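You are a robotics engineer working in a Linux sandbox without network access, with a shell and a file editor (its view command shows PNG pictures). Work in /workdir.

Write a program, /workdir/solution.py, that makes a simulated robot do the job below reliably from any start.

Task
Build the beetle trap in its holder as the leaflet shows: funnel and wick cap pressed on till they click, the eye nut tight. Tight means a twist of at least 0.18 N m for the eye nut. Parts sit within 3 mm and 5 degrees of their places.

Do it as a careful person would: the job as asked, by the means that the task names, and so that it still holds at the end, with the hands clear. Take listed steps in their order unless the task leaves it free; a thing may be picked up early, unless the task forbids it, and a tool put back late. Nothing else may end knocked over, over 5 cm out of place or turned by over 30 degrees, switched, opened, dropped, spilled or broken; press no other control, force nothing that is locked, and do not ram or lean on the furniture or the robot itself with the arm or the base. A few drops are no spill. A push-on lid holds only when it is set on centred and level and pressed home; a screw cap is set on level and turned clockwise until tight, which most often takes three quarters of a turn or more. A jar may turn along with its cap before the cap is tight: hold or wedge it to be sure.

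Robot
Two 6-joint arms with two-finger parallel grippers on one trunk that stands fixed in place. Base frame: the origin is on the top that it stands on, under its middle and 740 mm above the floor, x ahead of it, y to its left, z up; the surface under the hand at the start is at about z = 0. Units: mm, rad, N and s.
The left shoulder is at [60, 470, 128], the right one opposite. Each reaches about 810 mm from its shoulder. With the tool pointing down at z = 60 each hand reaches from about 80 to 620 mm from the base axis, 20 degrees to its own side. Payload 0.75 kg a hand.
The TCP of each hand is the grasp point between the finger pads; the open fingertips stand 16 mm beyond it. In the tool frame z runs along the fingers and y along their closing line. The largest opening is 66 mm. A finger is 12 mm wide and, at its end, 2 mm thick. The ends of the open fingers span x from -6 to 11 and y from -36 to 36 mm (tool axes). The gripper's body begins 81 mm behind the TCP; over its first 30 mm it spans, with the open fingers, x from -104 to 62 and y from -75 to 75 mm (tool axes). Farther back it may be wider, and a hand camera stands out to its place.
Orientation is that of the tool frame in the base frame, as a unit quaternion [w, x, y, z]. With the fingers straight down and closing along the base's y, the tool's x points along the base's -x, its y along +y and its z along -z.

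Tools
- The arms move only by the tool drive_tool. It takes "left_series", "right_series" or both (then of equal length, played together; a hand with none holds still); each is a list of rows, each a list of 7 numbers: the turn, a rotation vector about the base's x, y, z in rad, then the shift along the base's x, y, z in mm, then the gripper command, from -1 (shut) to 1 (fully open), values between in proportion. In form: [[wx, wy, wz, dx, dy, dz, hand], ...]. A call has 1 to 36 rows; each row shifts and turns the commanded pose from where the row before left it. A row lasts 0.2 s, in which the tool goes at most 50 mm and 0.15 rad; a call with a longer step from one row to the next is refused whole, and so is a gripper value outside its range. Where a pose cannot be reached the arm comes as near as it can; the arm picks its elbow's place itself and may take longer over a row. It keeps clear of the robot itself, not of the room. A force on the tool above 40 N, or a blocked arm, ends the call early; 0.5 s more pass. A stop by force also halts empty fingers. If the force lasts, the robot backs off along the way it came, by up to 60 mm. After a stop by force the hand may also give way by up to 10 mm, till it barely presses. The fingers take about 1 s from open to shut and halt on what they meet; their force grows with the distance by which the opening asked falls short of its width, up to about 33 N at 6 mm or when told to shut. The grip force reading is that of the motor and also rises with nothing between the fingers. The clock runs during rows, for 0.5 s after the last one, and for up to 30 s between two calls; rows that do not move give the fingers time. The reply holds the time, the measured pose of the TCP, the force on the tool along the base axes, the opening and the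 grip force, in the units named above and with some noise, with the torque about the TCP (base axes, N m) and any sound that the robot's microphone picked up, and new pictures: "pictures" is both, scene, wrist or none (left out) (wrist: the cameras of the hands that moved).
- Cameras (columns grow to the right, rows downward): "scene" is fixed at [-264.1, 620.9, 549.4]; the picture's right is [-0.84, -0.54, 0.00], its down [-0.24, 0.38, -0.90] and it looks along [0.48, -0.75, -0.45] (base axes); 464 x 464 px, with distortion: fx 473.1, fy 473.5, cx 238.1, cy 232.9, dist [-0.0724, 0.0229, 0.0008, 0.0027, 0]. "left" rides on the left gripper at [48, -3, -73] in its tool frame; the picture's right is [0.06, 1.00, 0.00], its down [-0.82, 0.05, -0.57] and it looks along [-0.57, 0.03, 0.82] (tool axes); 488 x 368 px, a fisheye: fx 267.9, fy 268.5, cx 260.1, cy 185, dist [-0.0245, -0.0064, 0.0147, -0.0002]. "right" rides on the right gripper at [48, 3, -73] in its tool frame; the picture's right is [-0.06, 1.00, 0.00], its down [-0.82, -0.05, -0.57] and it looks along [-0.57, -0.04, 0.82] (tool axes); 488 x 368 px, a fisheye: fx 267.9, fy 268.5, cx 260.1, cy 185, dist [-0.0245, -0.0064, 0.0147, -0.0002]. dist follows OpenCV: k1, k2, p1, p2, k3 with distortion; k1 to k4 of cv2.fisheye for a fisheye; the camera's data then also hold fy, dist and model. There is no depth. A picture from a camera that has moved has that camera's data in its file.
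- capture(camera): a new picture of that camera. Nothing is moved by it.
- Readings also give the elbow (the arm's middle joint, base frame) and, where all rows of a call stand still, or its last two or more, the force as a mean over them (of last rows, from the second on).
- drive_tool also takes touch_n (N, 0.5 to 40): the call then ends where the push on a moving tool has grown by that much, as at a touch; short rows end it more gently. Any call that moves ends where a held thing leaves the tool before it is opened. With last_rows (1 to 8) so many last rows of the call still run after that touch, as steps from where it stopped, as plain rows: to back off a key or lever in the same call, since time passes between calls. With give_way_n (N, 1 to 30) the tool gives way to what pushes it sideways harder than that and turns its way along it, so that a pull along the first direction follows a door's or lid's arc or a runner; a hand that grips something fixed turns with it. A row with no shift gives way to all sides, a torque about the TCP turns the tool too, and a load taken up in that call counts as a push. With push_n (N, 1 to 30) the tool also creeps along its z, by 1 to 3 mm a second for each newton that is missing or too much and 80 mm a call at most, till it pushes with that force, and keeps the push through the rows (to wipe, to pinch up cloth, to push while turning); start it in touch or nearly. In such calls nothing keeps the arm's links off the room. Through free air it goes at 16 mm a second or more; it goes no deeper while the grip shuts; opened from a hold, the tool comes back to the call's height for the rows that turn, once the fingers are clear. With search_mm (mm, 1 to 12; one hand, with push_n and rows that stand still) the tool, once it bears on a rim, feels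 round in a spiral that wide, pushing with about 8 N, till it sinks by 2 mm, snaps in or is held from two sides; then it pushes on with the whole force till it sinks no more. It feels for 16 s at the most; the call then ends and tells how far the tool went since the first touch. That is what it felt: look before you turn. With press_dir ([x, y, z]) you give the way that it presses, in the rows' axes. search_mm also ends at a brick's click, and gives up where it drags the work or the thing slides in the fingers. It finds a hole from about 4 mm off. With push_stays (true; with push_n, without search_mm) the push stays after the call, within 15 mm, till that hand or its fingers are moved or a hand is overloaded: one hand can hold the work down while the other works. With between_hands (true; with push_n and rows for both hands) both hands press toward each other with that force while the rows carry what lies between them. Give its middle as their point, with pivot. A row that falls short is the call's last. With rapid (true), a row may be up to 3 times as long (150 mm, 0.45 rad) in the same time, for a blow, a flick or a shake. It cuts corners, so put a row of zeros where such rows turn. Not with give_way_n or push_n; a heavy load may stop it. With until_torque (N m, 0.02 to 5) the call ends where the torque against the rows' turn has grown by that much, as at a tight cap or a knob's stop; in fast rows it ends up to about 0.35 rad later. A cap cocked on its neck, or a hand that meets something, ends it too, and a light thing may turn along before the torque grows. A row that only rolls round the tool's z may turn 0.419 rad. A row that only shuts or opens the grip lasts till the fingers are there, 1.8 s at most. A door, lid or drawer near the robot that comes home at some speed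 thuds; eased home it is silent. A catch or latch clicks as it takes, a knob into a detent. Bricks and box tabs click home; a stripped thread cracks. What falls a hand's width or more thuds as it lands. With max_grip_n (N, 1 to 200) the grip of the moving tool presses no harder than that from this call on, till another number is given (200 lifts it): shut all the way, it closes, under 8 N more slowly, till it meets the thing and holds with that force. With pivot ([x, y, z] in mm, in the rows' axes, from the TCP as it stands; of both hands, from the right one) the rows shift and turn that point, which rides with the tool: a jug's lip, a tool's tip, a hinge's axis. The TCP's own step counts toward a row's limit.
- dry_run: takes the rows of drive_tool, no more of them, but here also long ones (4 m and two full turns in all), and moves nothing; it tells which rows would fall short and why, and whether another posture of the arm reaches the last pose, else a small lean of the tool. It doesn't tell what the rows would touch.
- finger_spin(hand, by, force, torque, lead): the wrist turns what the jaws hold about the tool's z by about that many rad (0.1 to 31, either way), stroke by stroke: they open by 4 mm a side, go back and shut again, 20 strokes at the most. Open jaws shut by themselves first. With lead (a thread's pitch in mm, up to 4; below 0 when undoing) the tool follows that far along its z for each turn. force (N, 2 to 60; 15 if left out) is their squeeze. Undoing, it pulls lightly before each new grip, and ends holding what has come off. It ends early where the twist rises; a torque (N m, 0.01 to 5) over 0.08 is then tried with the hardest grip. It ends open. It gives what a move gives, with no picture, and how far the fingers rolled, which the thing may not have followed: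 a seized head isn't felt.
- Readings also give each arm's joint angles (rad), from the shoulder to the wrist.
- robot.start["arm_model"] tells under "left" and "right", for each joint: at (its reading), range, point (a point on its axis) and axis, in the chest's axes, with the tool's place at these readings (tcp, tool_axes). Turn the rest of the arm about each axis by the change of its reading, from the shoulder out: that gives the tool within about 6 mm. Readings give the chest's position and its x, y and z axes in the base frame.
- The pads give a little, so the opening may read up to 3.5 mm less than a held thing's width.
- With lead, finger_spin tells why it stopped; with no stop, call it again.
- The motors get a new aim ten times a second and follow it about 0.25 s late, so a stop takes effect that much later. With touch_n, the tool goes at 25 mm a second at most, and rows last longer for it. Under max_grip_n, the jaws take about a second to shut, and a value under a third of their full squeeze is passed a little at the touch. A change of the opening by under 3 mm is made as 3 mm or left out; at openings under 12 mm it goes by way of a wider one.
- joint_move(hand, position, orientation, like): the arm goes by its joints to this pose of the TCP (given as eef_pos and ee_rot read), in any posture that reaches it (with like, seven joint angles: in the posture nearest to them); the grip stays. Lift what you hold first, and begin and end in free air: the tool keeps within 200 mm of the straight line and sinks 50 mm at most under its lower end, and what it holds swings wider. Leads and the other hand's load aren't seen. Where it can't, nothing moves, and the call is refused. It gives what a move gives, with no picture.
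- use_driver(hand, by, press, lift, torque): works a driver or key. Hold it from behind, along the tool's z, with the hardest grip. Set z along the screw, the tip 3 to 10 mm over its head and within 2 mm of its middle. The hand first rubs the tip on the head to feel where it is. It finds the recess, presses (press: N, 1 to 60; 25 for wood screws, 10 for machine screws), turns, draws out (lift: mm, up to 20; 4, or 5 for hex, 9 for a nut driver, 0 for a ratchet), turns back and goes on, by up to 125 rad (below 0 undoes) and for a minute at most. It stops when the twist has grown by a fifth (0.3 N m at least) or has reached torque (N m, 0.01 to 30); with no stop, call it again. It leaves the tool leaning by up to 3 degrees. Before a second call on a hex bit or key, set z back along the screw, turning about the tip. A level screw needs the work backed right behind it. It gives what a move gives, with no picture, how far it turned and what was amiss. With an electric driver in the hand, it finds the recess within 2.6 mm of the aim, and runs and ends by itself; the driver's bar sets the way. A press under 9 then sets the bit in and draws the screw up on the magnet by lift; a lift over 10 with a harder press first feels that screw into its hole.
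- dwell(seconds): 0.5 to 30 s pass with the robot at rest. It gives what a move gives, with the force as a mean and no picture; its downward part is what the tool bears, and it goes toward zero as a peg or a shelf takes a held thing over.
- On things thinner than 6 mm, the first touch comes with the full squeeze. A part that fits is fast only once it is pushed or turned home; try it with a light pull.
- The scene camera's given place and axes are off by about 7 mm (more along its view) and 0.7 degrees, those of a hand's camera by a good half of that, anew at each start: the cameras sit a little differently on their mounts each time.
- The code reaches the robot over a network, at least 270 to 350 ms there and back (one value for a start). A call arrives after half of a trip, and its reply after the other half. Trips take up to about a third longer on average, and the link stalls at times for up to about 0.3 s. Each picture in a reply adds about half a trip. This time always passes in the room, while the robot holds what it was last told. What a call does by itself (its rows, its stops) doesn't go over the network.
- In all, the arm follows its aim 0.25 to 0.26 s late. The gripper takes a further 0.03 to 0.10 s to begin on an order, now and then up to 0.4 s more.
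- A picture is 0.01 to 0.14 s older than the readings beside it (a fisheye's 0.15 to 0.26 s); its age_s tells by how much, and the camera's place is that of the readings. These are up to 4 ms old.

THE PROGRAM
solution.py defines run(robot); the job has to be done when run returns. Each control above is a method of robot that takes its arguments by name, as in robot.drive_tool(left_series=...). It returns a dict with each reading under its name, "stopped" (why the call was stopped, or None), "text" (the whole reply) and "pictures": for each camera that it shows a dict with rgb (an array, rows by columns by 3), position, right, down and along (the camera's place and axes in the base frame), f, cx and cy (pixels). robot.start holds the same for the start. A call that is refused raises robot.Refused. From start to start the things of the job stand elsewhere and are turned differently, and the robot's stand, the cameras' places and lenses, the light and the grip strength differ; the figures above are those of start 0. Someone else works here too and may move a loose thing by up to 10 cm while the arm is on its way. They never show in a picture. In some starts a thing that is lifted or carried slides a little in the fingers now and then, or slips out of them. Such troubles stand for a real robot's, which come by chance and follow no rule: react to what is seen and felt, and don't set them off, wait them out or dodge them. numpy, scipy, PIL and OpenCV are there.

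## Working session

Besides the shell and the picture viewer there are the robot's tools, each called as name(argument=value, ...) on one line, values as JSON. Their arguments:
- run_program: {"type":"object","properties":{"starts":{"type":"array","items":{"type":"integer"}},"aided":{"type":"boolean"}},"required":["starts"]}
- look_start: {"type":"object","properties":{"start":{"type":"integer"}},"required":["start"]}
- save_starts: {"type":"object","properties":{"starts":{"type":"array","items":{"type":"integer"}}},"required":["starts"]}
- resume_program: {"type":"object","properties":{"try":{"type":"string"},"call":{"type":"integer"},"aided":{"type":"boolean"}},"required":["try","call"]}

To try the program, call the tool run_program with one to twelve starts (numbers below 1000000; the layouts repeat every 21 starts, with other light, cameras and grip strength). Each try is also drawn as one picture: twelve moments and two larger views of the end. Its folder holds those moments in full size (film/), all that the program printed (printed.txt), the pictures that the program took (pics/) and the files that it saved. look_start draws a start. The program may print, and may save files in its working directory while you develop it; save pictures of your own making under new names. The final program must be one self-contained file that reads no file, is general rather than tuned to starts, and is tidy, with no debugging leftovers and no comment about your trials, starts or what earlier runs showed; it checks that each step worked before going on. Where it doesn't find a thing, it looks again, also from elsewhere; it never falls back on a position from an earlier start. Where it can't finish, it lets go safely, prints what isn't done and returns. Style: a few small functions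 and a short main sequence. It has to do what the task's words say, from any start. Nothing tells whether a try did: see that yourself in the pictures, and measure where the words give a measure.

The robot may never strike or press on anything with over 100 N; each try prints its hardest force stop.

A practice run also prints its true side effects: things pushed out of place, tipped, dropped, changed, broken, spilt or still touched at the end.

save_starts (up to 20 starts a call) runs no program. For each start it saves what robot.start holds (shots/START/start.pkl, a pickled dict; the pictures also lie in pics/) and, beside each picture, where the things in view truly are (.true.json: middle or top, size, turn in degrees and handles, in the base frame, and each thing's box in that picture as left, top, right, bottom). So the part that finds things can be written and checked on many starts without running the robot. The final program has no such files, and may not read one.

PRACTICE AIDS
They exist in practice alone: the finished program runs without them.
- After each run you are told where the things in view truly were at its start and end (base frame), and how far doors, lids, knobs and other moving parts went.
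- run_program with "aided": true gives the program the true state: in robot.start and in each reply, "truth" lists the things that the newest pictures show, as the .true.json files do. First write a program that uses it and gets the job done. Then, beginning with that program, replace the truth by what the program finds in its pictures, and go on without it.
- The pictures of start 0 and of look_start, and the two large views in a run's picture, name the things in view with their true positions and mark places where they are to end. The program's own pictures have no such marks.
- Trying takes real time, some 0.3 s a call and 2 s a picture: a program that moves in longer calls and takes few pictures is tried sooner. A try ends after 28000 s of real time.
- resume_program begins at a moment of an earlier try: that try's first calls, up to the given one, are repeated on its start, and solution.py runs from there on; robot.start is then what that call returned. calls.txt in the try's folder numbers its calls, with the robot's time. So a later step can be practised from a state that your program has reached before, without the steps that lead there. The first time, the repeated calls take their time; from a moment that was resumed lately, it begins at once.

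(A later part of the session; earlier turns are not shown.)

```bash
cd /workdir && cat src/50_fitting.py src/55_search.py src/60_planning.py
```

```text
# ---------------------------------------------------------------- fitting shapes to pictures

GLOSSY = "brown"


class Thing:
    """sure: the merit that proves a find; joined: it is part of the trap by now; slot: where it is in the rack."""

    def __init__(self, name, shape, colour=None, pose=None, sure=.45):
        self.name, self.shape, self.colour, self.pose, self.sure = name, shape, colour, pose, sure
        self.joined, self.last_pose, self.slot = False, None, None

    @property
    def middle(self):
        return carry(self.pose, self.shape.middle)

    def hides(self, eye, points):
        local = inv(self.pose)
        return self.shape.hides(carry(local, eye), carry(local, points))


def sample(image, uv):
    return cv2.remap(image, uv.astype(np.float32), None, cv2.INTER_LINEAR, borderMode=cv2.BORDER_REPLICATE)


def seen_edges(view, thing, others):
    """The thing's edge samples in plain sight: points, pixels, outward normals there, and shares."""
    eye, shape, R = view.pose[:3, 3], thing.shape, thing.pose[:3, :3]
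    k = shape.outline(carry(inv(thing.pose), eye))
    points = carry(thing.pose, shape.points[k])
    free = view.shows(view.pixels(points)) & (np.linalg.norm(points - eye, axis=1) > 45)
    for other in others:
        if other is not thing and free.any():
            free[free] = ~other.hides(eye, points[free])
    k, points = k[free], points[free]
    uv = view.pixels(points)
    normals = unit(view.pixels(points + .1 * shape.tangents[k] @ R.T) - uv)[:, ::-1] * [1, -1]
    outward = view.pixels(points + .1 * shape.sides[k].sum(1) @ R.T) - uv
    return points, uv, normals * np.where((normals * outward).sum(1) < 0, -1, 1)[:, None], shape.share[k]


def find_edges(view, colour, uv, normals, reach):
    """Offset of the likeliest edge along each normal, and how clear it is."""
    s = np.arange(-reach - 1, reach + 1.1, .5)
    across = uv[:, None] + normals[:, None] * s[:, None]
    along = (normals[:, ::-1] * [1, -1])[:, None]
    profile = sum(sample(view.tones, across + along * a) for a in (-1, 0, 1)) / 3
    slope = np.linalg.norm(profile[:, 2:] - profile[:, :-2], axis=2)
    before, here, after = slope[:, :-2], slope[:, 1:-1], slope[:, 2:]
    inside = 1 if colour == GLOSSY else sample(view.likeness(colour), across[:, 2:-2] - 1.7 * normals[:, None])
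    clear = np.clip((here - .12) / .45, 0, 1) * (here >= before) * (here >= after) * (.25 + .75 * inside)
    best = np.arange(len(uv)), (clear * np.exp(-1.4 * (s[2:-2] / reach) ** 2)).argmax(1)
    fine = .25 * (before - after)[best] / np.minimum((before + after - 2 * here)[best], -1e-6)
    return s[2:-2][best[1]] + np.clip(fine, -.5, .5), clear[best]


class Slack:
    """How far things and views may be off together: mm along and degrees about the axes of a pose."""

    def __init__(self, members, axes, shifts, turns):
        self.members, self.axes = members, axes
        self.sizes = np.r_[np.broadcast_to(shifts, 3), np.broadcast_to(turns, 3) * DEG]

    def slopes(self, points, directions):
        """How far the points go along the directions for each of the six ways to be off."""
        R = self.axes[:3, :3]
        return np.c_[directions @ R, np.cross(points - self.axes[:3, 3], directions) @ R] * self.sizes

    def apply(self, step):
        for member in self.members:
            member.pose = self.axes @ nudge(shift(), step * self.sizes) @ inv(self.axes) @ member.pose


def loose(things, across, up, tilt, yaw):
    return Slack(things, shift(*things[0].middle), (across, across, up), (tilt, tilt, yaw))


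def things_in(slacks):
    return list(dict.fromkeys(m for slack in slacks for m in slack.members if isinstance(m, Thing)))


def edges_of(view, slacks, others):
    """For each thing that has slack: its edges in the view, and how they shift as the slack is used."""
    things = things_in(slacks)
    for thing in things:
        points, uv, normals, share = seen_edges(view, thing, dict.fromkeys([*things, *others, *view.hands]))
        if len(points):
            g = np.array([((view.pixels(points + .01 * d) - uv) * normals).sum(1) * 100 for d in np.eye(3)]).T
            J = [((thing in s.members) - (view in s.members)) * s.slopes(points, g) for s in slacks]
            yield thing, uv, normals, share, np.hstack(J)


Fit = collections.namedtuple("Fit", "score support poses")


def refine(slacks, views, others=(), reaches=(6, 5, 4, 3, 2, 2), view_slack=(.4, .1), guess=()):
    """Where the things' edges lie on the pictures' edges, setting out from a guess at the slack's use.

    support is the share of each thing's edges that was found; the score also counts the slack that was used.
    """
    things = things_in(slacks)
    homes = {member: member.pose for member in [*things, *views]}
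    slacks = slacks + [Slack([view], view.pose, *view_slack) for view in views]
    used = np.r_[guess, np.zeros(6 * len(slacks) - len(guess))]
    for reach in reaches:
        use_slack(homes, slacks, used)
        blocks, counts = [], {thing: np.array([0., 5.]) for thing in things}
        for view in views:
            for thing, uv, normals, share, J in edges_of(view, slacks, others):
                offsets, clear = find_edges(view, thing.colour, uv, normals, reach)
                blocks.append((offsets, clear * share, J))
                counts[thing] += (clear * share) @ np.exp(-offsets ** 2 / 1.5), share.sum()
        if not blocks:
            break
        offsets, weights, J = (np.concatenate(column) for column in zip(*blocks))
        step = np.zeros(len(used))
        for width in np.array([1, .7, .5, .35, .3]) * reach:
            weighted = J.T * (weights / (1 + ((offsets - J @ step) / width) ** 2) ** 2)
            step = np.linalg.solve(weighted @ J + np.eye(len(used)), weighted @ offsets - used)
        used = used + step
    use_slack(homes, slacks, used)
    result = Fit(sum(.4 * (found - .3 * sought) for found, sought in counts.values()) - used @ used / 2,
                 {thing: found / sought for thing, (found, sought) in counts.items()},
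                 {member: member.pose for member in homes})
    use_slack(homes, [], [])
    return result


def use_slack(homes, slacks, used):
    for member, home in homes.items():
        member.pose = home
    for slack, own in zip(slacks, np.reshape(used, (-1, 6))):
        slack.apply(own)


def fit(slacks, views, others, tries=4, enough=.62, view_slack=(1.2, .25)):
    """The best of several refinements: two from where the things are thought to be, the rest from farther off."""
    first = things_in(slacks)[0]
    moves_first = np.repeat([first in slack.members and not set(views) & set(slack.members) for slack in slacks], 6)
    best = refine(slacks, views, others, (4, 3, 3, 2, 2), view_slack)
    for attempt in range(tries):
        guess = moves_first * RANDOM.normal(size=len(moves_first)) * min(.4 * attempt, 3)
        trial = refine(slacks, views, others, (12, 9, 7, 5, 4, 3, 2, 2), view_slack, guess)
        best = max(best, trial, key=lambda f: f.score)
        if best.support[first] > enough:
            break
    return best


def adopt(result):
    for thing in result.support:
        thing.pose = result.poses[thing]


# ---------------------------------------------------------------- searching for things

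TABLE = np.array([[-60., -700.], [720., 450.]])


def grounded(shape, pose):
    """The pose shifted so that the shape touches the table, with its middle over the origin."""
    return shift(*-carry(pose, shape.middle)[:2], -carry(pose, shape.points)[:, 2].min()) @ pose


def resting(shape, tilt=0., spin=0., floor=0.):
    return shift(z=floor) @ grounded(shape, about(X_AXIS, tilt) @ about(Z_AXIS, spin))


def colour_maps(views, colour, others):
    """For each view: the colour's likeness and a weight, nil where other things are in the way."""
    maps = []
    for view in views:
        free = (~view.masked).astype(np.uint8)
        for other in [*others, *view.hands]:
            points = carry(inv(view.pose) @ other.pose, other.shape.cloud)
            if points[:, 2].min() > 5:
                cv2.fillConvexPoly(free, cv2.convexHull(view.lens.pixels(points).astype(np.int32)), 0)
        maps.append((view, np.dstack([view.likeness(colour) * free, free]).astype(np.float32)))
    return maps


def occupancy(maps, points):
    """In what share of the views each point shows in the colour."""
    sums = np.zeros((*points.shape[:2], 2), np.float32)
    for view, image in maps:
        local = carry(inv(view.pose), points).astype(np.float32)
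        weight = np.minimum(1, (350 ** 2 / (local ** 2).sum(2)) ** 2)
        sums += cv2.remap(image, view.lens.pixels(local).astype(np.float32), None, cv2.INTER_LINEAR) * weight[..., None]
    return sums[..., 0] / (sums[..., 1] + .15)


def outline_scores(maps, shape, rest, places):
    """How well the colour fills the shape, and no more than it, at each place (x, y, yaw)."""
    core, halo = carry(rest, shape.core), carry(rest, shape.halo)
    local = np.r_[core, halo[halo[:, 2] > 0]]
    flat = (local[:, 0] + 1j * local[:, 1]) * np.exp(1j * places[:, 2:]) + places[:, :1] + 1j * places[:, 1:2]
    filled = occupancy(maps, np.dstack([flat.real, flat.imag, local[:, 2] + 0 * flat.real]))
    return filled[:, :len(core)].mean(1) - (filled[:, len(core):] ** 2).mean(1)


def likely_places(maps, shape, rest, area, step, count=2000):
    """Places (x, y, yaw) drawn where a patch of the colour stands out."""
    cells = np.dstack(np.meshgrid(*[np.arange(low, high, step) for low, high in area.T]))
    heights = np.percentile(carry(rest, shape.core)[:, 2], [20, 60])
    filled = np.mean([occupancy(maps, np.dstack([cells, 0 * cells[..., 0] + z])) for z in heights], 0)
    patch, around = (cv2.GaussianBlur(filled, (0, 0), s * shape.radius / step, borderType=cv2.BORDER_CONSTANT)
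                     for s in (.3, 1.5))
    odds = np.maximum(patch - around, 1e-3).ravel().astype(float) ** 3
    return np.c_[RANDOM.choice(cells.reshape(-1, 2), count, p=odds / odds.sum()), RANDOM.uniform(0, 2 * np.pi, count)]


def likely_poses(maps, shape, rest, area, count=3):
    """The best few poses, well apart, for a shape that rests so within the area; with their scores."""
    step = np.clip(shape.radius / 4, 4, 25)
    places = likely_places(maps, shape, rest, area, step)
    scores, found = outline_scores(maps, shape, rest, places), []
    while len(found) < count and len(places) and scores.max() > max([.08] + [.4 * f[0] for f in found]):
        near = np.linalg.norm(places[:, :2] - places[scores.argmax(), :2], axis=1) < .4 * shape.radius + 8
        best = places[near][np.argsort(-scores[near])[:8]]
        for across, yaw in ((1, .5), (.8, .3), (.5, .2), (.3, .15), (.1, 3), (.2, .1), (.1, .05)):
            tries = np.r_[best, np.repeat(best, 14, 0)]
            tries[len(best):] += RANDOM.normal(size=(14 * len(best), 3)) * [across * step, across * step, yaw]
            tried = outline_scores(maps, shape, rest, tries)
            best = tries[np.argsort(-tried)[:8]]
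        found.append((tried.max(), shift(*best[0, :2]) @ turn([0, 0, best[0, 2]]) @ rest))
        places, scores = places[~near], scores[~near]
    return found


def facing(views, point, count=8):
    """The nearest of the views that show the point."""
    views = [view for view in views if view.shows(view.pixels(point))]
    return sorted(views, key=lambda view: np.linalg.norm(view.pose[:3, 3] - point))[:count]


def search(thing, rests, views, others, area):
    """The thing's likeliest pose within the area, and a merit for it, up to 1."""
    maps, best = colour_maps(views, thing.colour, others), (0., None)
    tries = sorted((f for rest in rests for f in likely_poses(maps, thing.shape, rest, area)), key=lambda f: -f[0])
    for score, pose in tries[:5]:
        if score > .55 * tries[0][0]:
            trial = Thing(thing.name, thing.shape, thing.colour, pose)
            result = refine([loose([trial], 6, .5, .5, 10)], facing(views, trial.middle), others)
            best = max(best, (np.sqrt(score * result.support[trial]), result.poses[trial]), key=lambda b: b[0])
    return best


# ---------------------------------------------------------------- reach and clearance

LONGEST = 596.
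DOWN = about(Y_AXIS, 180)
PARKED = np.array([0, -40, 115, 0, 95, 0]) * DEG


class NoWay(Trouble):
    """No free way was found, and nothing has moved."""


def ease(arm, q):
    """How far (mm, roughly) a posture is from the arm's limits; below zero it is beyond them."""
    span = np.linalg.norm(links(np.zeros(3), q)[2][:3, 3])
    return min(LONGEST - span, 150 * (q - LOWEST).min(), 150 * (HIGHEST - q).min(), 150 * (2.2 - abs(q[3])))


@functools.lru_cache(64)
def hand_points(width):
    """Points on the hand, each with the room that it wants beyond the fingers' own."""
    fingers = [carry(finger.pose, finger.shape.cloud) for finger in fingers_at(np.eye(4), width)]
    points = np.concatenate([PALM.cloud, *fingers])
    return points, 5 * ramp(points[:, 2], -20, -100)


class Space:
    """What an arm has to keep clear of."""

    def __init__(self, arm, without=(), alone=False, extra=()):
        self.arm = arm
        things = [t for t in arm.things if t.pose is not None and t not in without and t is not arm.load]
        things += [*extra, *([] if alone else arm.other.body())]
        self.tree = cKDTree(np.concatenate([carry(t.pose, t.shape.cloud) for t in things]))

    def around(self, points, spare=0.):
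        distance = self.tree.query(points, distance_upper_bound=32)[0]
        return min(20., (np.minimum(distance, points[:, 2] + 2) - spare).min())

    def clearance(self, q, width, load=None):
        """The least room (mm, 20 at most) around the arm, its hand and the points of its load."""
        upper, fore = links(self.arm.shoulder, q + self.arm.errors[:6])[:2]
        tool, (hand, spare) = self.arm.tool_at(q), hand_points(round(width))
        own = carry(inv(fore) @ tool, PALM.cloud[PALM.cloud[:, 2] > -141])
        rooms = [self.around(carry(tool, hand), spare),
                 self.around(np.r_[carry(upper, UPPER_LINK.cloud), carry(fore, FORE_LINK.cloud)], 10.),
                 np.linalg.norm(own - np.clip(own * X_AXIS, 0, 260), axis=1).min() - 30]
        return min(rooms + ([] if load is None else [self.around(carry(tool, load))]))

    def room(self, stops):
        """The least of ease and clearance over several poses of the tool, each with its opening."""
        postures = [self.arm.joints_at(pose) for pose, _ in stops]
        room = min(ease(self.arm, q) + 3 for q in postures)
        if any(effort(a, b) > 600 for a, b in itertools.pairwise(postures)):
            return -1.
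        for q, (_, width) in zip(postures, stops):
            if room > 0:
                room = min(room, self.clearance(q, width))
        return room


def random_via(arm, start, end, scatter):
    """A posture somewhere between two others; every other one keeps the hand as tilted as it is at either end."""
    via = start + (end - start) * RANDOM.uniform() + [0, -.15, -.05, 0, 0, 0] + RANDOM.normal(size=6) * scatter
    if RANDOM.uniform() < .5:
        return via
    tool = arm.tool_at((start, end)[RANDOM.integers(2)]) @ shift(z=-RANDOM.uniform(0, 100))
    towards = (arm.tool_at(via) - tool)[:3, 3] * RANDOM.uniform()
    return arm.joints_at(nudge(tool, np.r_[towards, 0, 0, RANDOM.normal() * 2 * scatter]))


def find_way(arm, end):
    """Postures that lead to the end, clear of everything; the open vial is not tipped on the way."""
    space, start, width = Space(arm), arm.joints, max(arm.width, (arm.fingers + 1) * OPEN / 2)
    load = arm.load and carry(arm.hold, arm.load.shape.cloud[::2])
    ends = [(q, space.clearance(q, width, load)) for q in (start, end)]

    def tipped(q):
        return tilt_of(arm.tool_at(q) @ arm.hold) if arm.load and arm.load.shape is VIAL else 0

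    def passable(a, b, room):
        postures, steepest = swing(a, b, 18.), max(tipped(start), tipped(end)) + 30
        return all(tipped(q) < steepest
                   and space.clearance(q, width, load) >= min(room, *(c - 1.5 + .06 * effort(q, e) for e, c in ends))
                   for q in RANDOM.permutation(postures))

    if passable(start, end, 16):
        return [end]
    trees = [[start]], [[end]]
    for attempt in range(900):
        via, room = random_via(arm, start, end, min(.1 + attempt / 150, .7)), 16 - attempt / 180
        if ease(arm, via) < 0 or space.clearance(via, width, load) < room + 2:
            continue
        reached = []
        for tree in trees:
            nearest = sorted(tree, key=lambda way: effort(way[0], way[-1]) + 1.5 * effort(way[-1], via))[:2]
            reached.append(next((way + [via] for way in nearest if passable(way[-1], via, room)), None))
            tree += [reached[-1]] if reached[-1] else []
        if all(reached):
            return reached[0][1:] + reached[1][-2::-1]
    raise NoWay(f"the {arm.side} arm finds no free way")


def travel(arm, end):
    arm.goal = arm.joints
    stops = [arm.joints, *find_way(arm, end)]
    path = [q for a, b in itertools.pairwise(stops) for q in swing(a, b, 22. if arm.load else 32.) + [b]]
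    if not arm.play(path, afresh=True):
        raise Trouble(f"the {arm.side} arm was stopped on its way")


def park(arm):
    if effort(arm.joints, PARKED) > 60:
        try:
            travel(arm, PARKED)
        except NoWay:
            travel(arm.other, PARKED)
            travel(arm, PARKED)


# ---------------------------------------------------------------- choosing where to look from

def viewpoints(arm, target, distances, avoid=(), rises=(5, 25, 45, 70)):
    """Places around the target from which the arm can look at it, with the fingers open."""
    space, camera = Space(arm, extra=avoid), shift(*-arm.camera_in_tool()[:3, 3])
    hands, now = arm.other.body(), arm.joints
    for rise, distance in itertools.product(rises, distances):
        for heading in np.arange(RANDOM.uniform(0, 15), 360, 15 / np.cos(rise * DEG)):
            way = carry(about(Z_AXIS, heading) @ about(Y_AXIS, -rise), X_AXIS)
            tools = [frame(Z_AXIS, -way, target + way * distance) @ about(Z_AXIS, roll) @ about(Y_AXIS, 20) @ camera
                     for roll in range(0, 360, 45)]
            postures = [q for q in (joints_for(arm.shoulder, tool) - arm.errors[:6] for tool in tools)
                        if ease(arm, q) > 12]
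            postures = sorted(postures, key=lambda q: effort(now, q) + 150 * abs(q[3]))[:4]
            q = next((q for q in postures if space.clearance(q, OPEN) > 16), None)
            if q is not None:
                yield Viewpoint(arm, q, OPEN, hands)


def worth(view, slacks, others):
    """How much the view would tell about each way to be off: its information matrix."""
    unsure = slacks + [Slack([view], view.pose, 1.2, .25)]
    total = np.eye(6 * len(unsure)) + sum(J.T * share * .1 @ J for *_, share, J in edges_of(view, unsure, others))
    return np.linalg.inv(np.linalg.inv(total)[:-6, :-6]) - np.eye(6 * len(slacks))


def observe(arm, target, slacks, others, count, taken=(), avoid=(), distances=(130, 190)):
    """Pictures from where they best tell how the first thing with slack lies to the second, or to the table."""
    part, base = (things_in(slacks) + [None])[:2]
    points = np.repeat(carry(part.pose, part.shape.core), 3, 0)
    directions = np.tile(np.eye(3), (len(part.shape.core), 1))
    G = np.hstack([((part in s.members) - (base in s.members)) * s.slopes(points, directions) for s in slacks])
    told = np.eye(6 * len(slacks)) + sum(worth(view, slacks, others) for view in taken)
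    offers = {place: worth(place, slacks, others) for place in viewpoints(arm, target, distances, avoid)}
    views = []
    while offers and len(views) < count:
        now = arm.joints
        place = min(offers, key=lambda p: np.log(np.trace(np.linalg.solve(told + offers[p], G.T @ G)))
                    + effort(now, p.joints) / 3000 + sum(200 / (50 + effort(v.joints, p.joints)) / 4 for v in views))
        offer = offers.pop(place)
        with contextlib.suppress(NoWay):
            views.append(look_from(arm, place.joints))
            told += offer
    return views


def look_from(arm, posture):
    arm.fingers = 1.
    travel(arm, posture)
    return arm.look()
```

```bash
cd /workdir && cat src/65_kit.py src/70_finding.py src/75_handling.py
```

```text
# ---------------------------------------------------------------- the kit

Grip = collections.namedtuple("Grip", "pose width cost")


def pinches(point, width, yaws, leans, depth=4., cost=0.):
    """Grips in a part's axes: the pads meet at the point, and the hand leans by so many degrees."""
    return [Grip(shift(*point) @ about(Z_AXIS, yaw) @ DOWN @ about(Y_AXIS, lean) @ shift(-3, 0, -depth), width, cost)
            for yaw in yaws for lean in leans]


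def opening(grip):
    return min(OPEN, grip.width + 13)


def reachable(shape, grips):
    """Those of the grips that the open hand gets to without touching the shape."""
    tree = cKDTree(shape.cloud)
    return [grip for grip in grips if all(
        tree.query(carry(grip.pose @ shift(z=back), hand_points(opening(grip))[0]), distance_upper_bound=3)[0].min() > 2
        for back in (0, -15, -30))]


class Part(Thing):
    """rests: how it usually lies about; falls: how else it may land; stands: how it may be set down."""

    def __init__(self, name, shape, colour, sure, grips, rests, falls=(), stands=None, squeeze=200, spare_grips=()):
        super().__init__(name, shape, colour, sure=sure)
        self.grips, self.spare_grips, self.squeeze = reachable(shape, grips), spare_grips, squeeze
        self.rests, self.falls = ([resting(shape, *lie) for lie in lies] for lies in (rests, falls))
        self.stands = self.rests[:1] if stands is None else [resting(shape, *lie) for lie in stands]
        self.round = shape in (VIAL, CAP, NUT, ROOF)


def make_fin(name, slot):
    grips = [grip for x, z in ((-18, 112), (2, 112), (23, 112), (18, 88), (-15, 70), (2, 62), (18, 52))
             for grip in pinches((x, 0, z), 3., (0, 180), range(-95, 96, 10), 0.)]
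    by_edges = [Grip(frame(way * Z_AXIS, side * Y_AXIS, (-4.75, 0, 21)) @ shift(-3, 0, -14), 56.5, 5.)
                for way in (1, -1) for side in (1, -1)]
    spares = [grip for x, z, lean in ((-16, 20, 180), (14, 60, 95), (-14, 60, -95), (0, 108, 0))
              for grip in pinches((x, 0, z), 3., (0,), (lean,), 0.) + pinches((x, 0, z), 3., (180,), (-lean,), 0.)]
    fin = Part(name, FIN, "red", .42, grips + by_edges, [], [(90,), (-90,)], [], spare_grips=spares)
    fin.slot = slot
    return fin


def make_nut():
    grips = (pinches((0, 0, 9.5), 20., (0, 180), range(-20, 21, 5), 9.)
             + pinches((0, 0, 9.5), 20., (90, 270), [*range(-130, -39, 5), *range(40, 131, 5)], 9.))
    by_eye = [grip for x in (-12.8, 12.8) for grip in pinches((x, 0, 32.5), 6.2, (90, 270), (-76, 76), 11.5, 6.)]
    return Part("nut", NUT, "pale", .52, grips + by_eye, [(104,), (0,)])


def make_parts():
    square, round_, upright = range(0, 360, 90), range(0, 360, 30), [(0,)]
    return [
        Part("roof", ROOF, "red", .42, pinches((0, 0, 20), 32., range(0, 360, 20), range(-30, 31, 10), 11.), upright),
        *[make_fin(f"fin {k}", slot) for k, slot in enumerate(SLOTS, 1)],
        Part("funnel", FUNNEL, "red", .42, pinches((0, 0, 125), 20.6, square, range(-90, 91, 15), 0.),
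             [(0,), (54,)], [(117, 0), (117, 30), (117, 60)]),
        Part("jar", JAR, "pale", .42, pinches((0, 0, 58), 54., square, range(-60, 61, 15))
             + pinches((0, 0, 38), 54., square, (-135, 135), cost=3.), upright, [(90,), (180,)], [(0,), (90,)], 20),
        Part("strainer", STRAINER, "pale", .43, pinches((0, 0, 53), 9.4, round_, range(-40, 41, 10), 10.)
             + pinches((0, 0, 47), 9.4, round_, (-75, -60, 60, 75), 12., 1.), upright, [(110,)]),
        Part("cap", CAP, "pale", .58, pinches((0, 0, 8.5), 22., round_, range(-30, 31, 10), 11.)
             + pinches((0, 0, 8), 22., round_, (-130, -50, 50, 130), 11., 1.), upright, [(90,), (157,)], [(0,), (90,)]),
        make_nut(),
        Part("vial", VIAL, "amber", .3, pinches((0, 0, 46), 26., round_, range(-60, 61, 15), 12.5), upright, [(83,)])]


def fixtures():
    return [Thing("mast foot", MAST_FOOT, pose=shift()), Thing("mast", MAST, pose=shift()),
            Thing("left foot", ARM_FOOT, pose=shift(60, 470)), Thing("right foot", ARM_FOOT, pose=shift(60, -470))]


def named(things, name):
    return next(thing for thing in things if thing.name == name)


def known(things, but=None):
    return [thing for thing in things if thing.pose is not None and thing is not but]


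# ---------------------------------------------------------------- finding things

SURVEY = {
    "left": [(-25, -25, 110, -35, 95, -35), (-25, -15, 105, -35, 65, -120), (-45, 10, 75, -35, 80, -150),
             (-35, 10, 70, -40, 120, -100), (-55, 20, 50, -25, 115, -60), (-105, -20, 110, 40, 105, -75),
             (-105, -40, 120, 35, 75, 145), (-70, 10, 70, 35, 85, 80), (-65, 25, 40, 20, 110, 110),
             (-55, 20, 55, 35, 115, 140), (30, -45, 120, -30, 85, 85)],
    "right": [(85, -40, 115, -40, 95, -110), (85, -20, 105, -30, 105, -90), (70, 10, 75, -30, 75, -125),
              (55, 15, 55, -30, 120, -115), (25, -20, 110, -40, 85, -75), (-10, 0, 75, -20, 110, -120),
              (-30, -30, 115, 40, 95, 65), (-30, 10, 65, 20, 105, 145), (-40, -45, 125, 15, 60, 145),
              (30, 25, 45, 35, 110, 130), (55, 25, 45, 35, 100, 85), (80, -30, 115, -35, 100, 95),
              (65, -40, 115, 35, 85, 50), (60, -15, 100, 30, 105, 35)]}


def first_survey(arms):
    """Pictures of the whole table, from high above all that stands on it."""
    for arm in arms:
        arm.glide(shift(z=max(0., 275 - arm.pose[2, 3])) @ arm.pose)
    views = []
    arms[1].play(swing(arms[1].goal, PARKED))
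    for arm in arms:
        for posture in SURVEY[arm.side]:
            arm.play(swing(arm.goal, np.array(posture) * DEG), rest=2)
            views.append(arm.look())
    return views


def survey(arms):
    """Pictures of the whole table, from those places that are clear of what has been built."""
    views = []
    for arm in arms:
        park(arm.other)
        for posture in np.array(SURVEY[arm.side]) * DEG:
            if Space(arm).clearance(posture, OPEN) > 18:
                with contextlib.suppress(NoWay):
                    views.append(look_from(arm, posture))
    return views


def around(point, reach):
    return np.clip([point[:2] - reach, point[:2] + reach], *TABLE)


def find(thing, rests, views, others, area=TABLE):
    """Search the views for the thing; tells if it was found beyond doubt, and only then sets its pose."""
    best = 0., None
    for _ in range(3):
        if best[0] < thing.sure + .08:
            best = max(best, search(thing, rests, views, others, area), key=lambda found: found[0])
    DBG("find", thing.name, best[0], best[1] is not None and best[1][:3, 3], best[1] is not None and tilt_of(best[1]))
    if best[0] > thing.sure:
        thing.pose = best[1]
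    return best[0] > thing.sure


def find_part(part, rests, views, things):
    """Search near the part's last place, then the whole table, and then in and on the holder."""
    others, holder = known(things, part), named(things, "holder")
    areas = [TABLE] if part.last_pose is None else [around(part.last_pose[:3, 3], 170), TABLE]
    if any(find(part, rests, views, others, area) for area in areas) or holder.pose is None:
        return
    others.remove(holder)
    for floor, reach in ((8, 24), (36, 60)) if part.shape.radius < 40 else ():
        if find(part, [shift(z=floor) @ rest for rest in rests], views, others, around(holder.middle, reach)):
            return


def find_rack(views, things):
    """The fins that are still in the rack show where it is, and the rack which way they point."""
    rack, fins = named(things, "rack"), [thing for thing in things if thing.slot is not None]
    slots = np.array([fin.slot for fin in fins])
    tops = Thing("fin tops", Shape([box(-33, 33, y - 1.5, y + 1.5, 44, 132) for y in slots - slots.mean()], 4.),
                 "red", sure=.36)
    if not find(tops, [resting(tops.shape, floor=44)], views, [t for t in known(things, rack) if t not in fins]):
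        return
    views = facing(views, tops.middle)
    ways = [Thing("rack", RACK, "brown", tops.pose @ about(Z_AXIS, angle) @ shift(y=-slots.mean())) for angle in (0, 180)]
    rack.pose = max(ways, key=lambda way: refine([loose([way], .5, .1, .1, .3)], views, [tops], (3, 2)).score).pose
    for fin in fins:
        fin.pose = rack.pose @ shift(0, fin.slot, 8)


def find_all(views, things):
    """Find what is missing, big things first, so that they are not taken for small ones."""
    for name in ("roof", "rack", "funnel", "holder", "leaflet", "jar", "strainer", "cap", "nut", "vial"):
        thing = named(things, name)
        if thing.pose is not None:
            continue
        if name == "rack":
            find_rack(views, things)
        elif isinstance(thing, Part):
            find_part(thing, thing.rests, views, things)
        elif find(thing, [resting(thing.shape)], views, known(things)) and name == "holder":
            thing.pose = max((thing.pose @ Q for Q in QUARTERS), key=lambda pose: pose[0, 0])


def find_site(arms, things):
    """Nothing is moved before all that is big enough to be in the way has been found."""
    big = [thing for thing in things if thing.shape.radius > 50]
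    if any(thing.pose is None for thing in big):
        find_all(survey(arms), things)
    for thing in big:
        if thing.pose is None:
            raise Trouble(f"the {thing.name} is not to be seen")


def shows_at(part, pose, views, things):
    """Whether the views show the part at or near this pose; if so, that becomes its pose."""
    trial = Thing(part.name, part.shape, part.colour, pose)
    result = fit([loose([trial], 3, 1, 1, 3)], facing(views, trial.middle), known(things, part), 3, .5, (.6, .15))
    if result.support[trial] > part.sure:
        part.pose = result.poses[trial]
    return result.support[trial] > part.sure


def look_around(arm, point):
    """A few pictures of a place, from above and from several sides."""
    park(arm.other)
    places, views = list(viewpoints(arm, point, (270,), rises=(50,))), []
    for place in places[::len(places) // 4 + 1]:
        with contextlib.suppress(NoWay):
            views.append(look_from(arm, place.joints))
    return views


def find_again(arms, part, hunches):
    """Look for a lost part: at the poses where it may well be, and then lying any way up."""
    views, things = survey(arms), arms[0].things
    for arm in arms if part.last_pose is not None else ():
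        views += look_around(arm, part.last_pose[:3, 3] * [1, 1, 0])
    KEEP(views, arms)
    if part.slot is not None:
        find_rack(views, things)
    if part.pose is None and not any(shows_at(part, pose, views, things) for pose in hunches):
        find_part(part, part.rests + part.falls, views, things)
    if part.pose is None:
        raise Trouble(f"the {part.name} is not to be seen")


# ---------------------------------------------------------------- planning a part's way to its seat
# A way is the list of a part's poses from free air to where it is left.

APPROACH = 70.
Move = collections.namedtuple("Move", "arm grip way")


def down_to(pose):
    return [shift(z=50) @ pose, pose]


def slant(tool):
    return np.arccos(np.clip(-tool[2, 2], -1, 1)) / DEG


@functools.cache
def hand_tree(width):
    return cKDTree(hand_points(width)[0])


def hands_meet(giver, taker):
    """Whether two hands are in each other's way as one takes a part over from the other."""
    tree = hand_tree(opening(giver))
    poses = [shift(z=a) @ inv(giver.pose) @ taker.pose @ shift(z=-b) for a, b in ((0, 0), (0, 35), (35, 0))]
    return any(tree.query(carry(pose, tree.data), distance_upper_bound=12)[0].min() < 12 for pose in poses)


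class Planner:
    """Chooses arms and grips that move a part with the most room to spare."""

    def __init__(self, arms, part):
        self.arms, self.part, self.rooms = arms, part, {}
        self.spaces = {arm: Space(arm, [part], alone=True) for arm in arms}
        self.held = [(arm, Grip(inv(arm.hold), arm.held_width, 0.)) for arm in arms if arm.load is part]

    def room(self, arm, grip, way):
        """Room for a hand that holds the part along the way, and comes or goes at its end."""
        key = arm, id(grip), np.array(way).tobytes()
        if key not in self.rooms:
            held = [(pose @ grip.pose, grip.width) for pose in way]
            free = [(held[-1][0] @ shift(z=-back), opening(grip)) for back in (0, APPROACH / 2, APPROACH)]
            self.rooms[key] = self.spaces[arm].room(held + free) if slant(held[-1][0]) < 110 else -1.
        return self.rooms[key]

    def moves(self, start, ways):
        """Feasible moves with their costs and merits, the cheapest first; start or ways may be None."""
        held, options = self.held if start is self.part.pose else [], []
        for (arm, grip), way in itertools.product(held or itertools.product(self.arms, self.part.grips), ways or [None]):
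            legs = ([] if way is None else [way]) + ([] if start is None or held else [down_to(start)])
            cost = grip.cost + sum(slant(leg[-1] @ grip.pose) for leg in legs) / 40 + (arm.side == "left")
            options.append((cost, legs, Move(arm, grip, way)))
        for cost, legs, move in sorted(options, key=lambda option: option[0]):
            if all(self.room(move.arm, move.grip, leg) > 1.5 for leg in legs):
                yield cost, min([7.] + [self.room(move.arm, move.grip, leg) for leg in legs]) - cost, move

    def best(self, start, ways):
        best = -np.inf, None
        for cost, merit, move in self.moves(start, ways):
            if 7 - cost <= best[0]:
                break
            best = max(best, (merit, move), key=lambda b: b[0])
        return best[1]

    def is_free(self, pose):
        points, holder = carry(pose, self.part.shape.cloud), named(self.arms[0].things, "holder")
        return (self.spaces[self.arms[0]].tree.query(points)[0].min() > 35
                and np.linalg.norm(points[:, :2] - holder.pose[:2, 3], axis=1).min() > 110)

    def places(self, ways, later=None):
        """Ways down to free places from which the part can go on along one of the ways (in a later planner's world)."""
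        later, found, stands = later or self, [], self.part.stands or [grounded(self.part.shape, self.part.pose)]
        for _ in range(200):
            stand = stands[RANDOM.integers(len(stands))]
            pose = shift(*RANDOM.uniform([130, -450], [480, 150])) @ about(Z_AXIS, RANDOM.uniform(0, 360)) @ stand
            if len(found) < 12 and self.is_free(pose) and next(later.moves(pose, ways), None):
                found.append(down_to(pose))
        return found

    def over_table(self, ways, later=None):
        """The first of the moves that lead to one of the ways by setting the part down in between."""
        for _ in range(2):
            ways, later = self.places(ways, later), None
            move = ways and self.best(self.part.pose, ways)
            if move or not ways:
                return move

    def meeting(self, giver, taker):
        """A pose in the air where one hand can take the part from the other, or None."""
        if hands_meet(giver.grip, taker.grip):
            return None
        a, b = giver.grip.pose[:3, 2], taker.grip.pose[:3, 2]
        own, across = inv(frame(a - b, a + b, self.part.shape.middle)), taker.arm.shoulder - giver.arm.shoulder
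        poses = [frame(unit(across) + RANDOM.normal(size=3) * .3, [.3, 0, -1] + RANDOM.normal(size=3) * .4,
                       RANDOM.uniform([200, -100, 170], [420, 150, 330])) @ own for _ in range(150)]
        eases = [min(ease(move.arm, joints_for(move.arm.shoulder, pose @ move.grip.pose)) for move in (giver, taker))
                 for pose in poses]
        for k in np.argsort(eases)[::-1][:25]:
            load = carry(poses[k], self.part.shape.cloud)
            if eases[k] > 25 and self.spaces[giver.arm].around(load) > 19 and all(
                    self.room(move.arm, move.grip, [poses[k]]) > 14 for move in (giver, taker)):
                return poses[k]

    def chain(self, giver, takers, handovers):
        """Moves from the giver to one of the takers with so many handovers in the air, or None."""
        spares = [Move(giver.arm.other, grip, None) for grip in self.part.spare_grips if takers]
        for taker in takers if handovers == 1 else spares:
            pose = self.meeting(giver, taker)
            rest = pose is not None and ([taker] if handovers == 1 else self.chain(taker, takers, handovers - 1))
            if rest:
                return [giver._replace(way=[pose]), *rest]

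    def relay(self, ways):
        """Moves from hand to hand, the last along one of the ways; or None."""
        givers, takers = ([move for *_, move in sorted(self.moves(*ends), key=lambda m: -m[1])]
                          for ends in ((self.part.pose, None), (None, ways)))
        for handovers, tries in ((1, [takers[:8], takers[8:]]), (2, [takers[:8]]), (3, [takers[:8]])):
            for some, giver in itertools.product(tries, givers if handovers == 1 else givers[:10]):
                moves = self.chain(giver, [t for t in some if (t.arm is giver.arm) == (handovers == 2)], handovers)
                if moves:
                    return moves


# ---------------------------------------------------------------- taking things and setting them down

def holds(arm, width):
    return max(width - 5, .6) < arm.width < width + 2.5


def spinning(part):
    """Neither the table nor the fingers keep a round part from turning about its axis."""
    return Slack([part], part.pose, 0, (0, 0, {NUT: 10, ROOF: 2}.get(part.shape, 0)))


def in_hand(arm):
    """How the load may have slid between the pads."""
    return [Slack([arm.load], arm.pose, (3, .5, 3), (.5, 3, .5)), spinning(arm.load)]


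def recheck(arm, part):
    """Look if the part is still where it was thought to be, and correct its pose."""
    if part is arm.other.load:
        slacks = [*in_hand(arm.other), loose([part], 2, 2, .5, .5)]
    elif part.slot is not None:
        fins = [thing for thing in known(arm.things) if thing.slot is not None]
        slacks = [Slack([part], part.pose, (1, .3, .1), (1, .2, .3)),
                  loose([*fins, named(arm.things, "rack")], 3, 1, .3, 1.5)]
    else:
        slacks = [loose([part], 4, .7, .7, 6), spinning(part)]
    result = fit(slacks, [arm.look()], known(arm.things), 8, view_slack=(.2, .05))
    if result.support[part] < (min(part.sure, .45) if part.last_pose is None else .3):
        raise Trouble("the handover failed") if arm.other.load else Lost(part, "is not where it was")
    adopt(result)


def watch_hold(arm):
    """Correct the hold by what the own camera shows of it."""
    result = fit(in_hand(arm), [arm.look()], known(arm.things) + arm.body(), 6, view_slack=(.4, .1))
    if result.support[arm.load] > .33:
        arm.carry(arm.load, inv(arm.pose) @ result.poses[arm.load])


def grasp(arm, part, grip):
    arm.fingers = 1.
    travel(arm, arm.joints_at(part.pose @ grip.pose @ shift(z=-APPROACH)))
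    planned = part.pose
    recheck(arm, part)
    if part.round:
        grip = grip._replace(pose=turn([0, 0, -gap(shift(), inv(planned) @ part.pose)[5]]) @ grip.pose)
    arm.set_fingers(opening(grip))
    if all(arm.move(part.pose @ grip.pose @ shift(z=-back)) for back in (25, 8, 0)):
        DBG("take", gap(part.pose @ grip.pose, arm.pose))
        arm.set_fingers(0., max_grip_n=part.squeeze)
    DBG("grip", part.name, arm.width, grip.width, arm.reply[arm.side + "_gripper_force"])
    if not holds(arm, grip.width):
        arm.set_fingers(opening(grip))
        arm.move(arm.pose @ shift(z=-APPROACH))
        raise Trouble(f"the hand missed the {part.name}")
    slip = gap(shift(), inv(arm.pose) @ part.pose @ grip.pose) * [1, 0, 1, 0, 1, 0]
    arm.carry(part, nudge(shift(), slip) @ inv(grip.pose))
    arm.held_width, part.slot = grip.width, None


def take(arm, part, grip):
    park(arm.other)
    if arm.load is not part:
        grasp(arm, part, grip)
        arm.glide(shift(z=50) @ arm.pose)


def take_over(arm, grip, pose):
    giver, part = arm.other, arm.other.load
    travel(giver, giver.joints_at(pose @ inv(giver.hold)))
    grasp(arm, part, grip)
    let_go(giver)
    giver.move(giver.pose @ shift(z=-35))


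def let_go(arm):
    """Open the fingers a little and draw them back."""
    arm.set_fingers(arm.width + 12)
    arm.carry(None)
    arm.move(arm.pose @ shift(z=-30))


def set_down(arm, pose):
    part = arm.load
    travel(arm, arm.joints_at(shift(z=50) @ pose @ inv(arm.hold)))
    watch_hold(arm)
    tool = pose @ inv(arm.hold)
    for height in (15, 5):
        arm.move(shift(z=height) @ tool)
    arm.glide(shift(z=-1.5) @ tool, 3.)
    DBG("set down", gap(tool, arm.pose))
    let_go(arm)
    part.pose = pose


def shift_over_table(part, move):
    if not move:
        raise Trouble(f"no hand can bring the {part.name} to its place")
    DBG("over table", part.name, move.arm.side, move.way[-1][:3, 3])
    take(move.arm, part, move.grip)
    set_down(move.arm, move.way[-1])


def fetch(arms, part, ways):
    """Get the part into a hand that can bring it along one of the ways; returns that move."""
    for _ in range(4):
        planner = Planner(arms, part)
        move = planner.best(part.pose, ways)
        moves = [move] if move else part.spare_grips and planner.relay(ways)
        if moves:
            DBG("moves", part.name, *[(m.arm.side, round(slant(m.way[-1] @ m.grip.pose))) for m in moves])
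            take(moves[0].arm, part, moves[0].grip)
            for giver, taker in itertools.pairwise(moves):
                take_over(taker.arm, taker.grip, giver.way[-1])
            return moves[-1]
        shift_over_table(part, part.stands and planner.over_table(ways))
    raise Trouble(f"the {part.name} does not get nearer to its place")


def withdraw(arm):
    """Draw an empty hand straight back from what is near it."""
    for _ in range(3):
        back = arm.pose @ shift(z=-25)
        if not arm.load and Space(arm).clearance(arm.joints, arm.width) < 10 and ease(arm, arm.joints_at(back)) > 0:
            arm.move(back)


def put_down(arms):
    """Set down what a hand still holds: on a free place, or else as low as it gets."""
    for arm in (arm for arm in arms if arm.load):
        with contextlib.suppress(Trouble):
            shift_over_table(arm.load, Planner(arms, arm.load).over_table(None))
        if arm.load:
            part, lowest = arm.load, carry(arm.load.pose, arm.load.shape.cloud)[:, 2].min()
            arm.move(shift(z=-lowest) @ arm.pose, touch_n=8)
            let_go(arm)
            raise Lost(part, "was let go")
```

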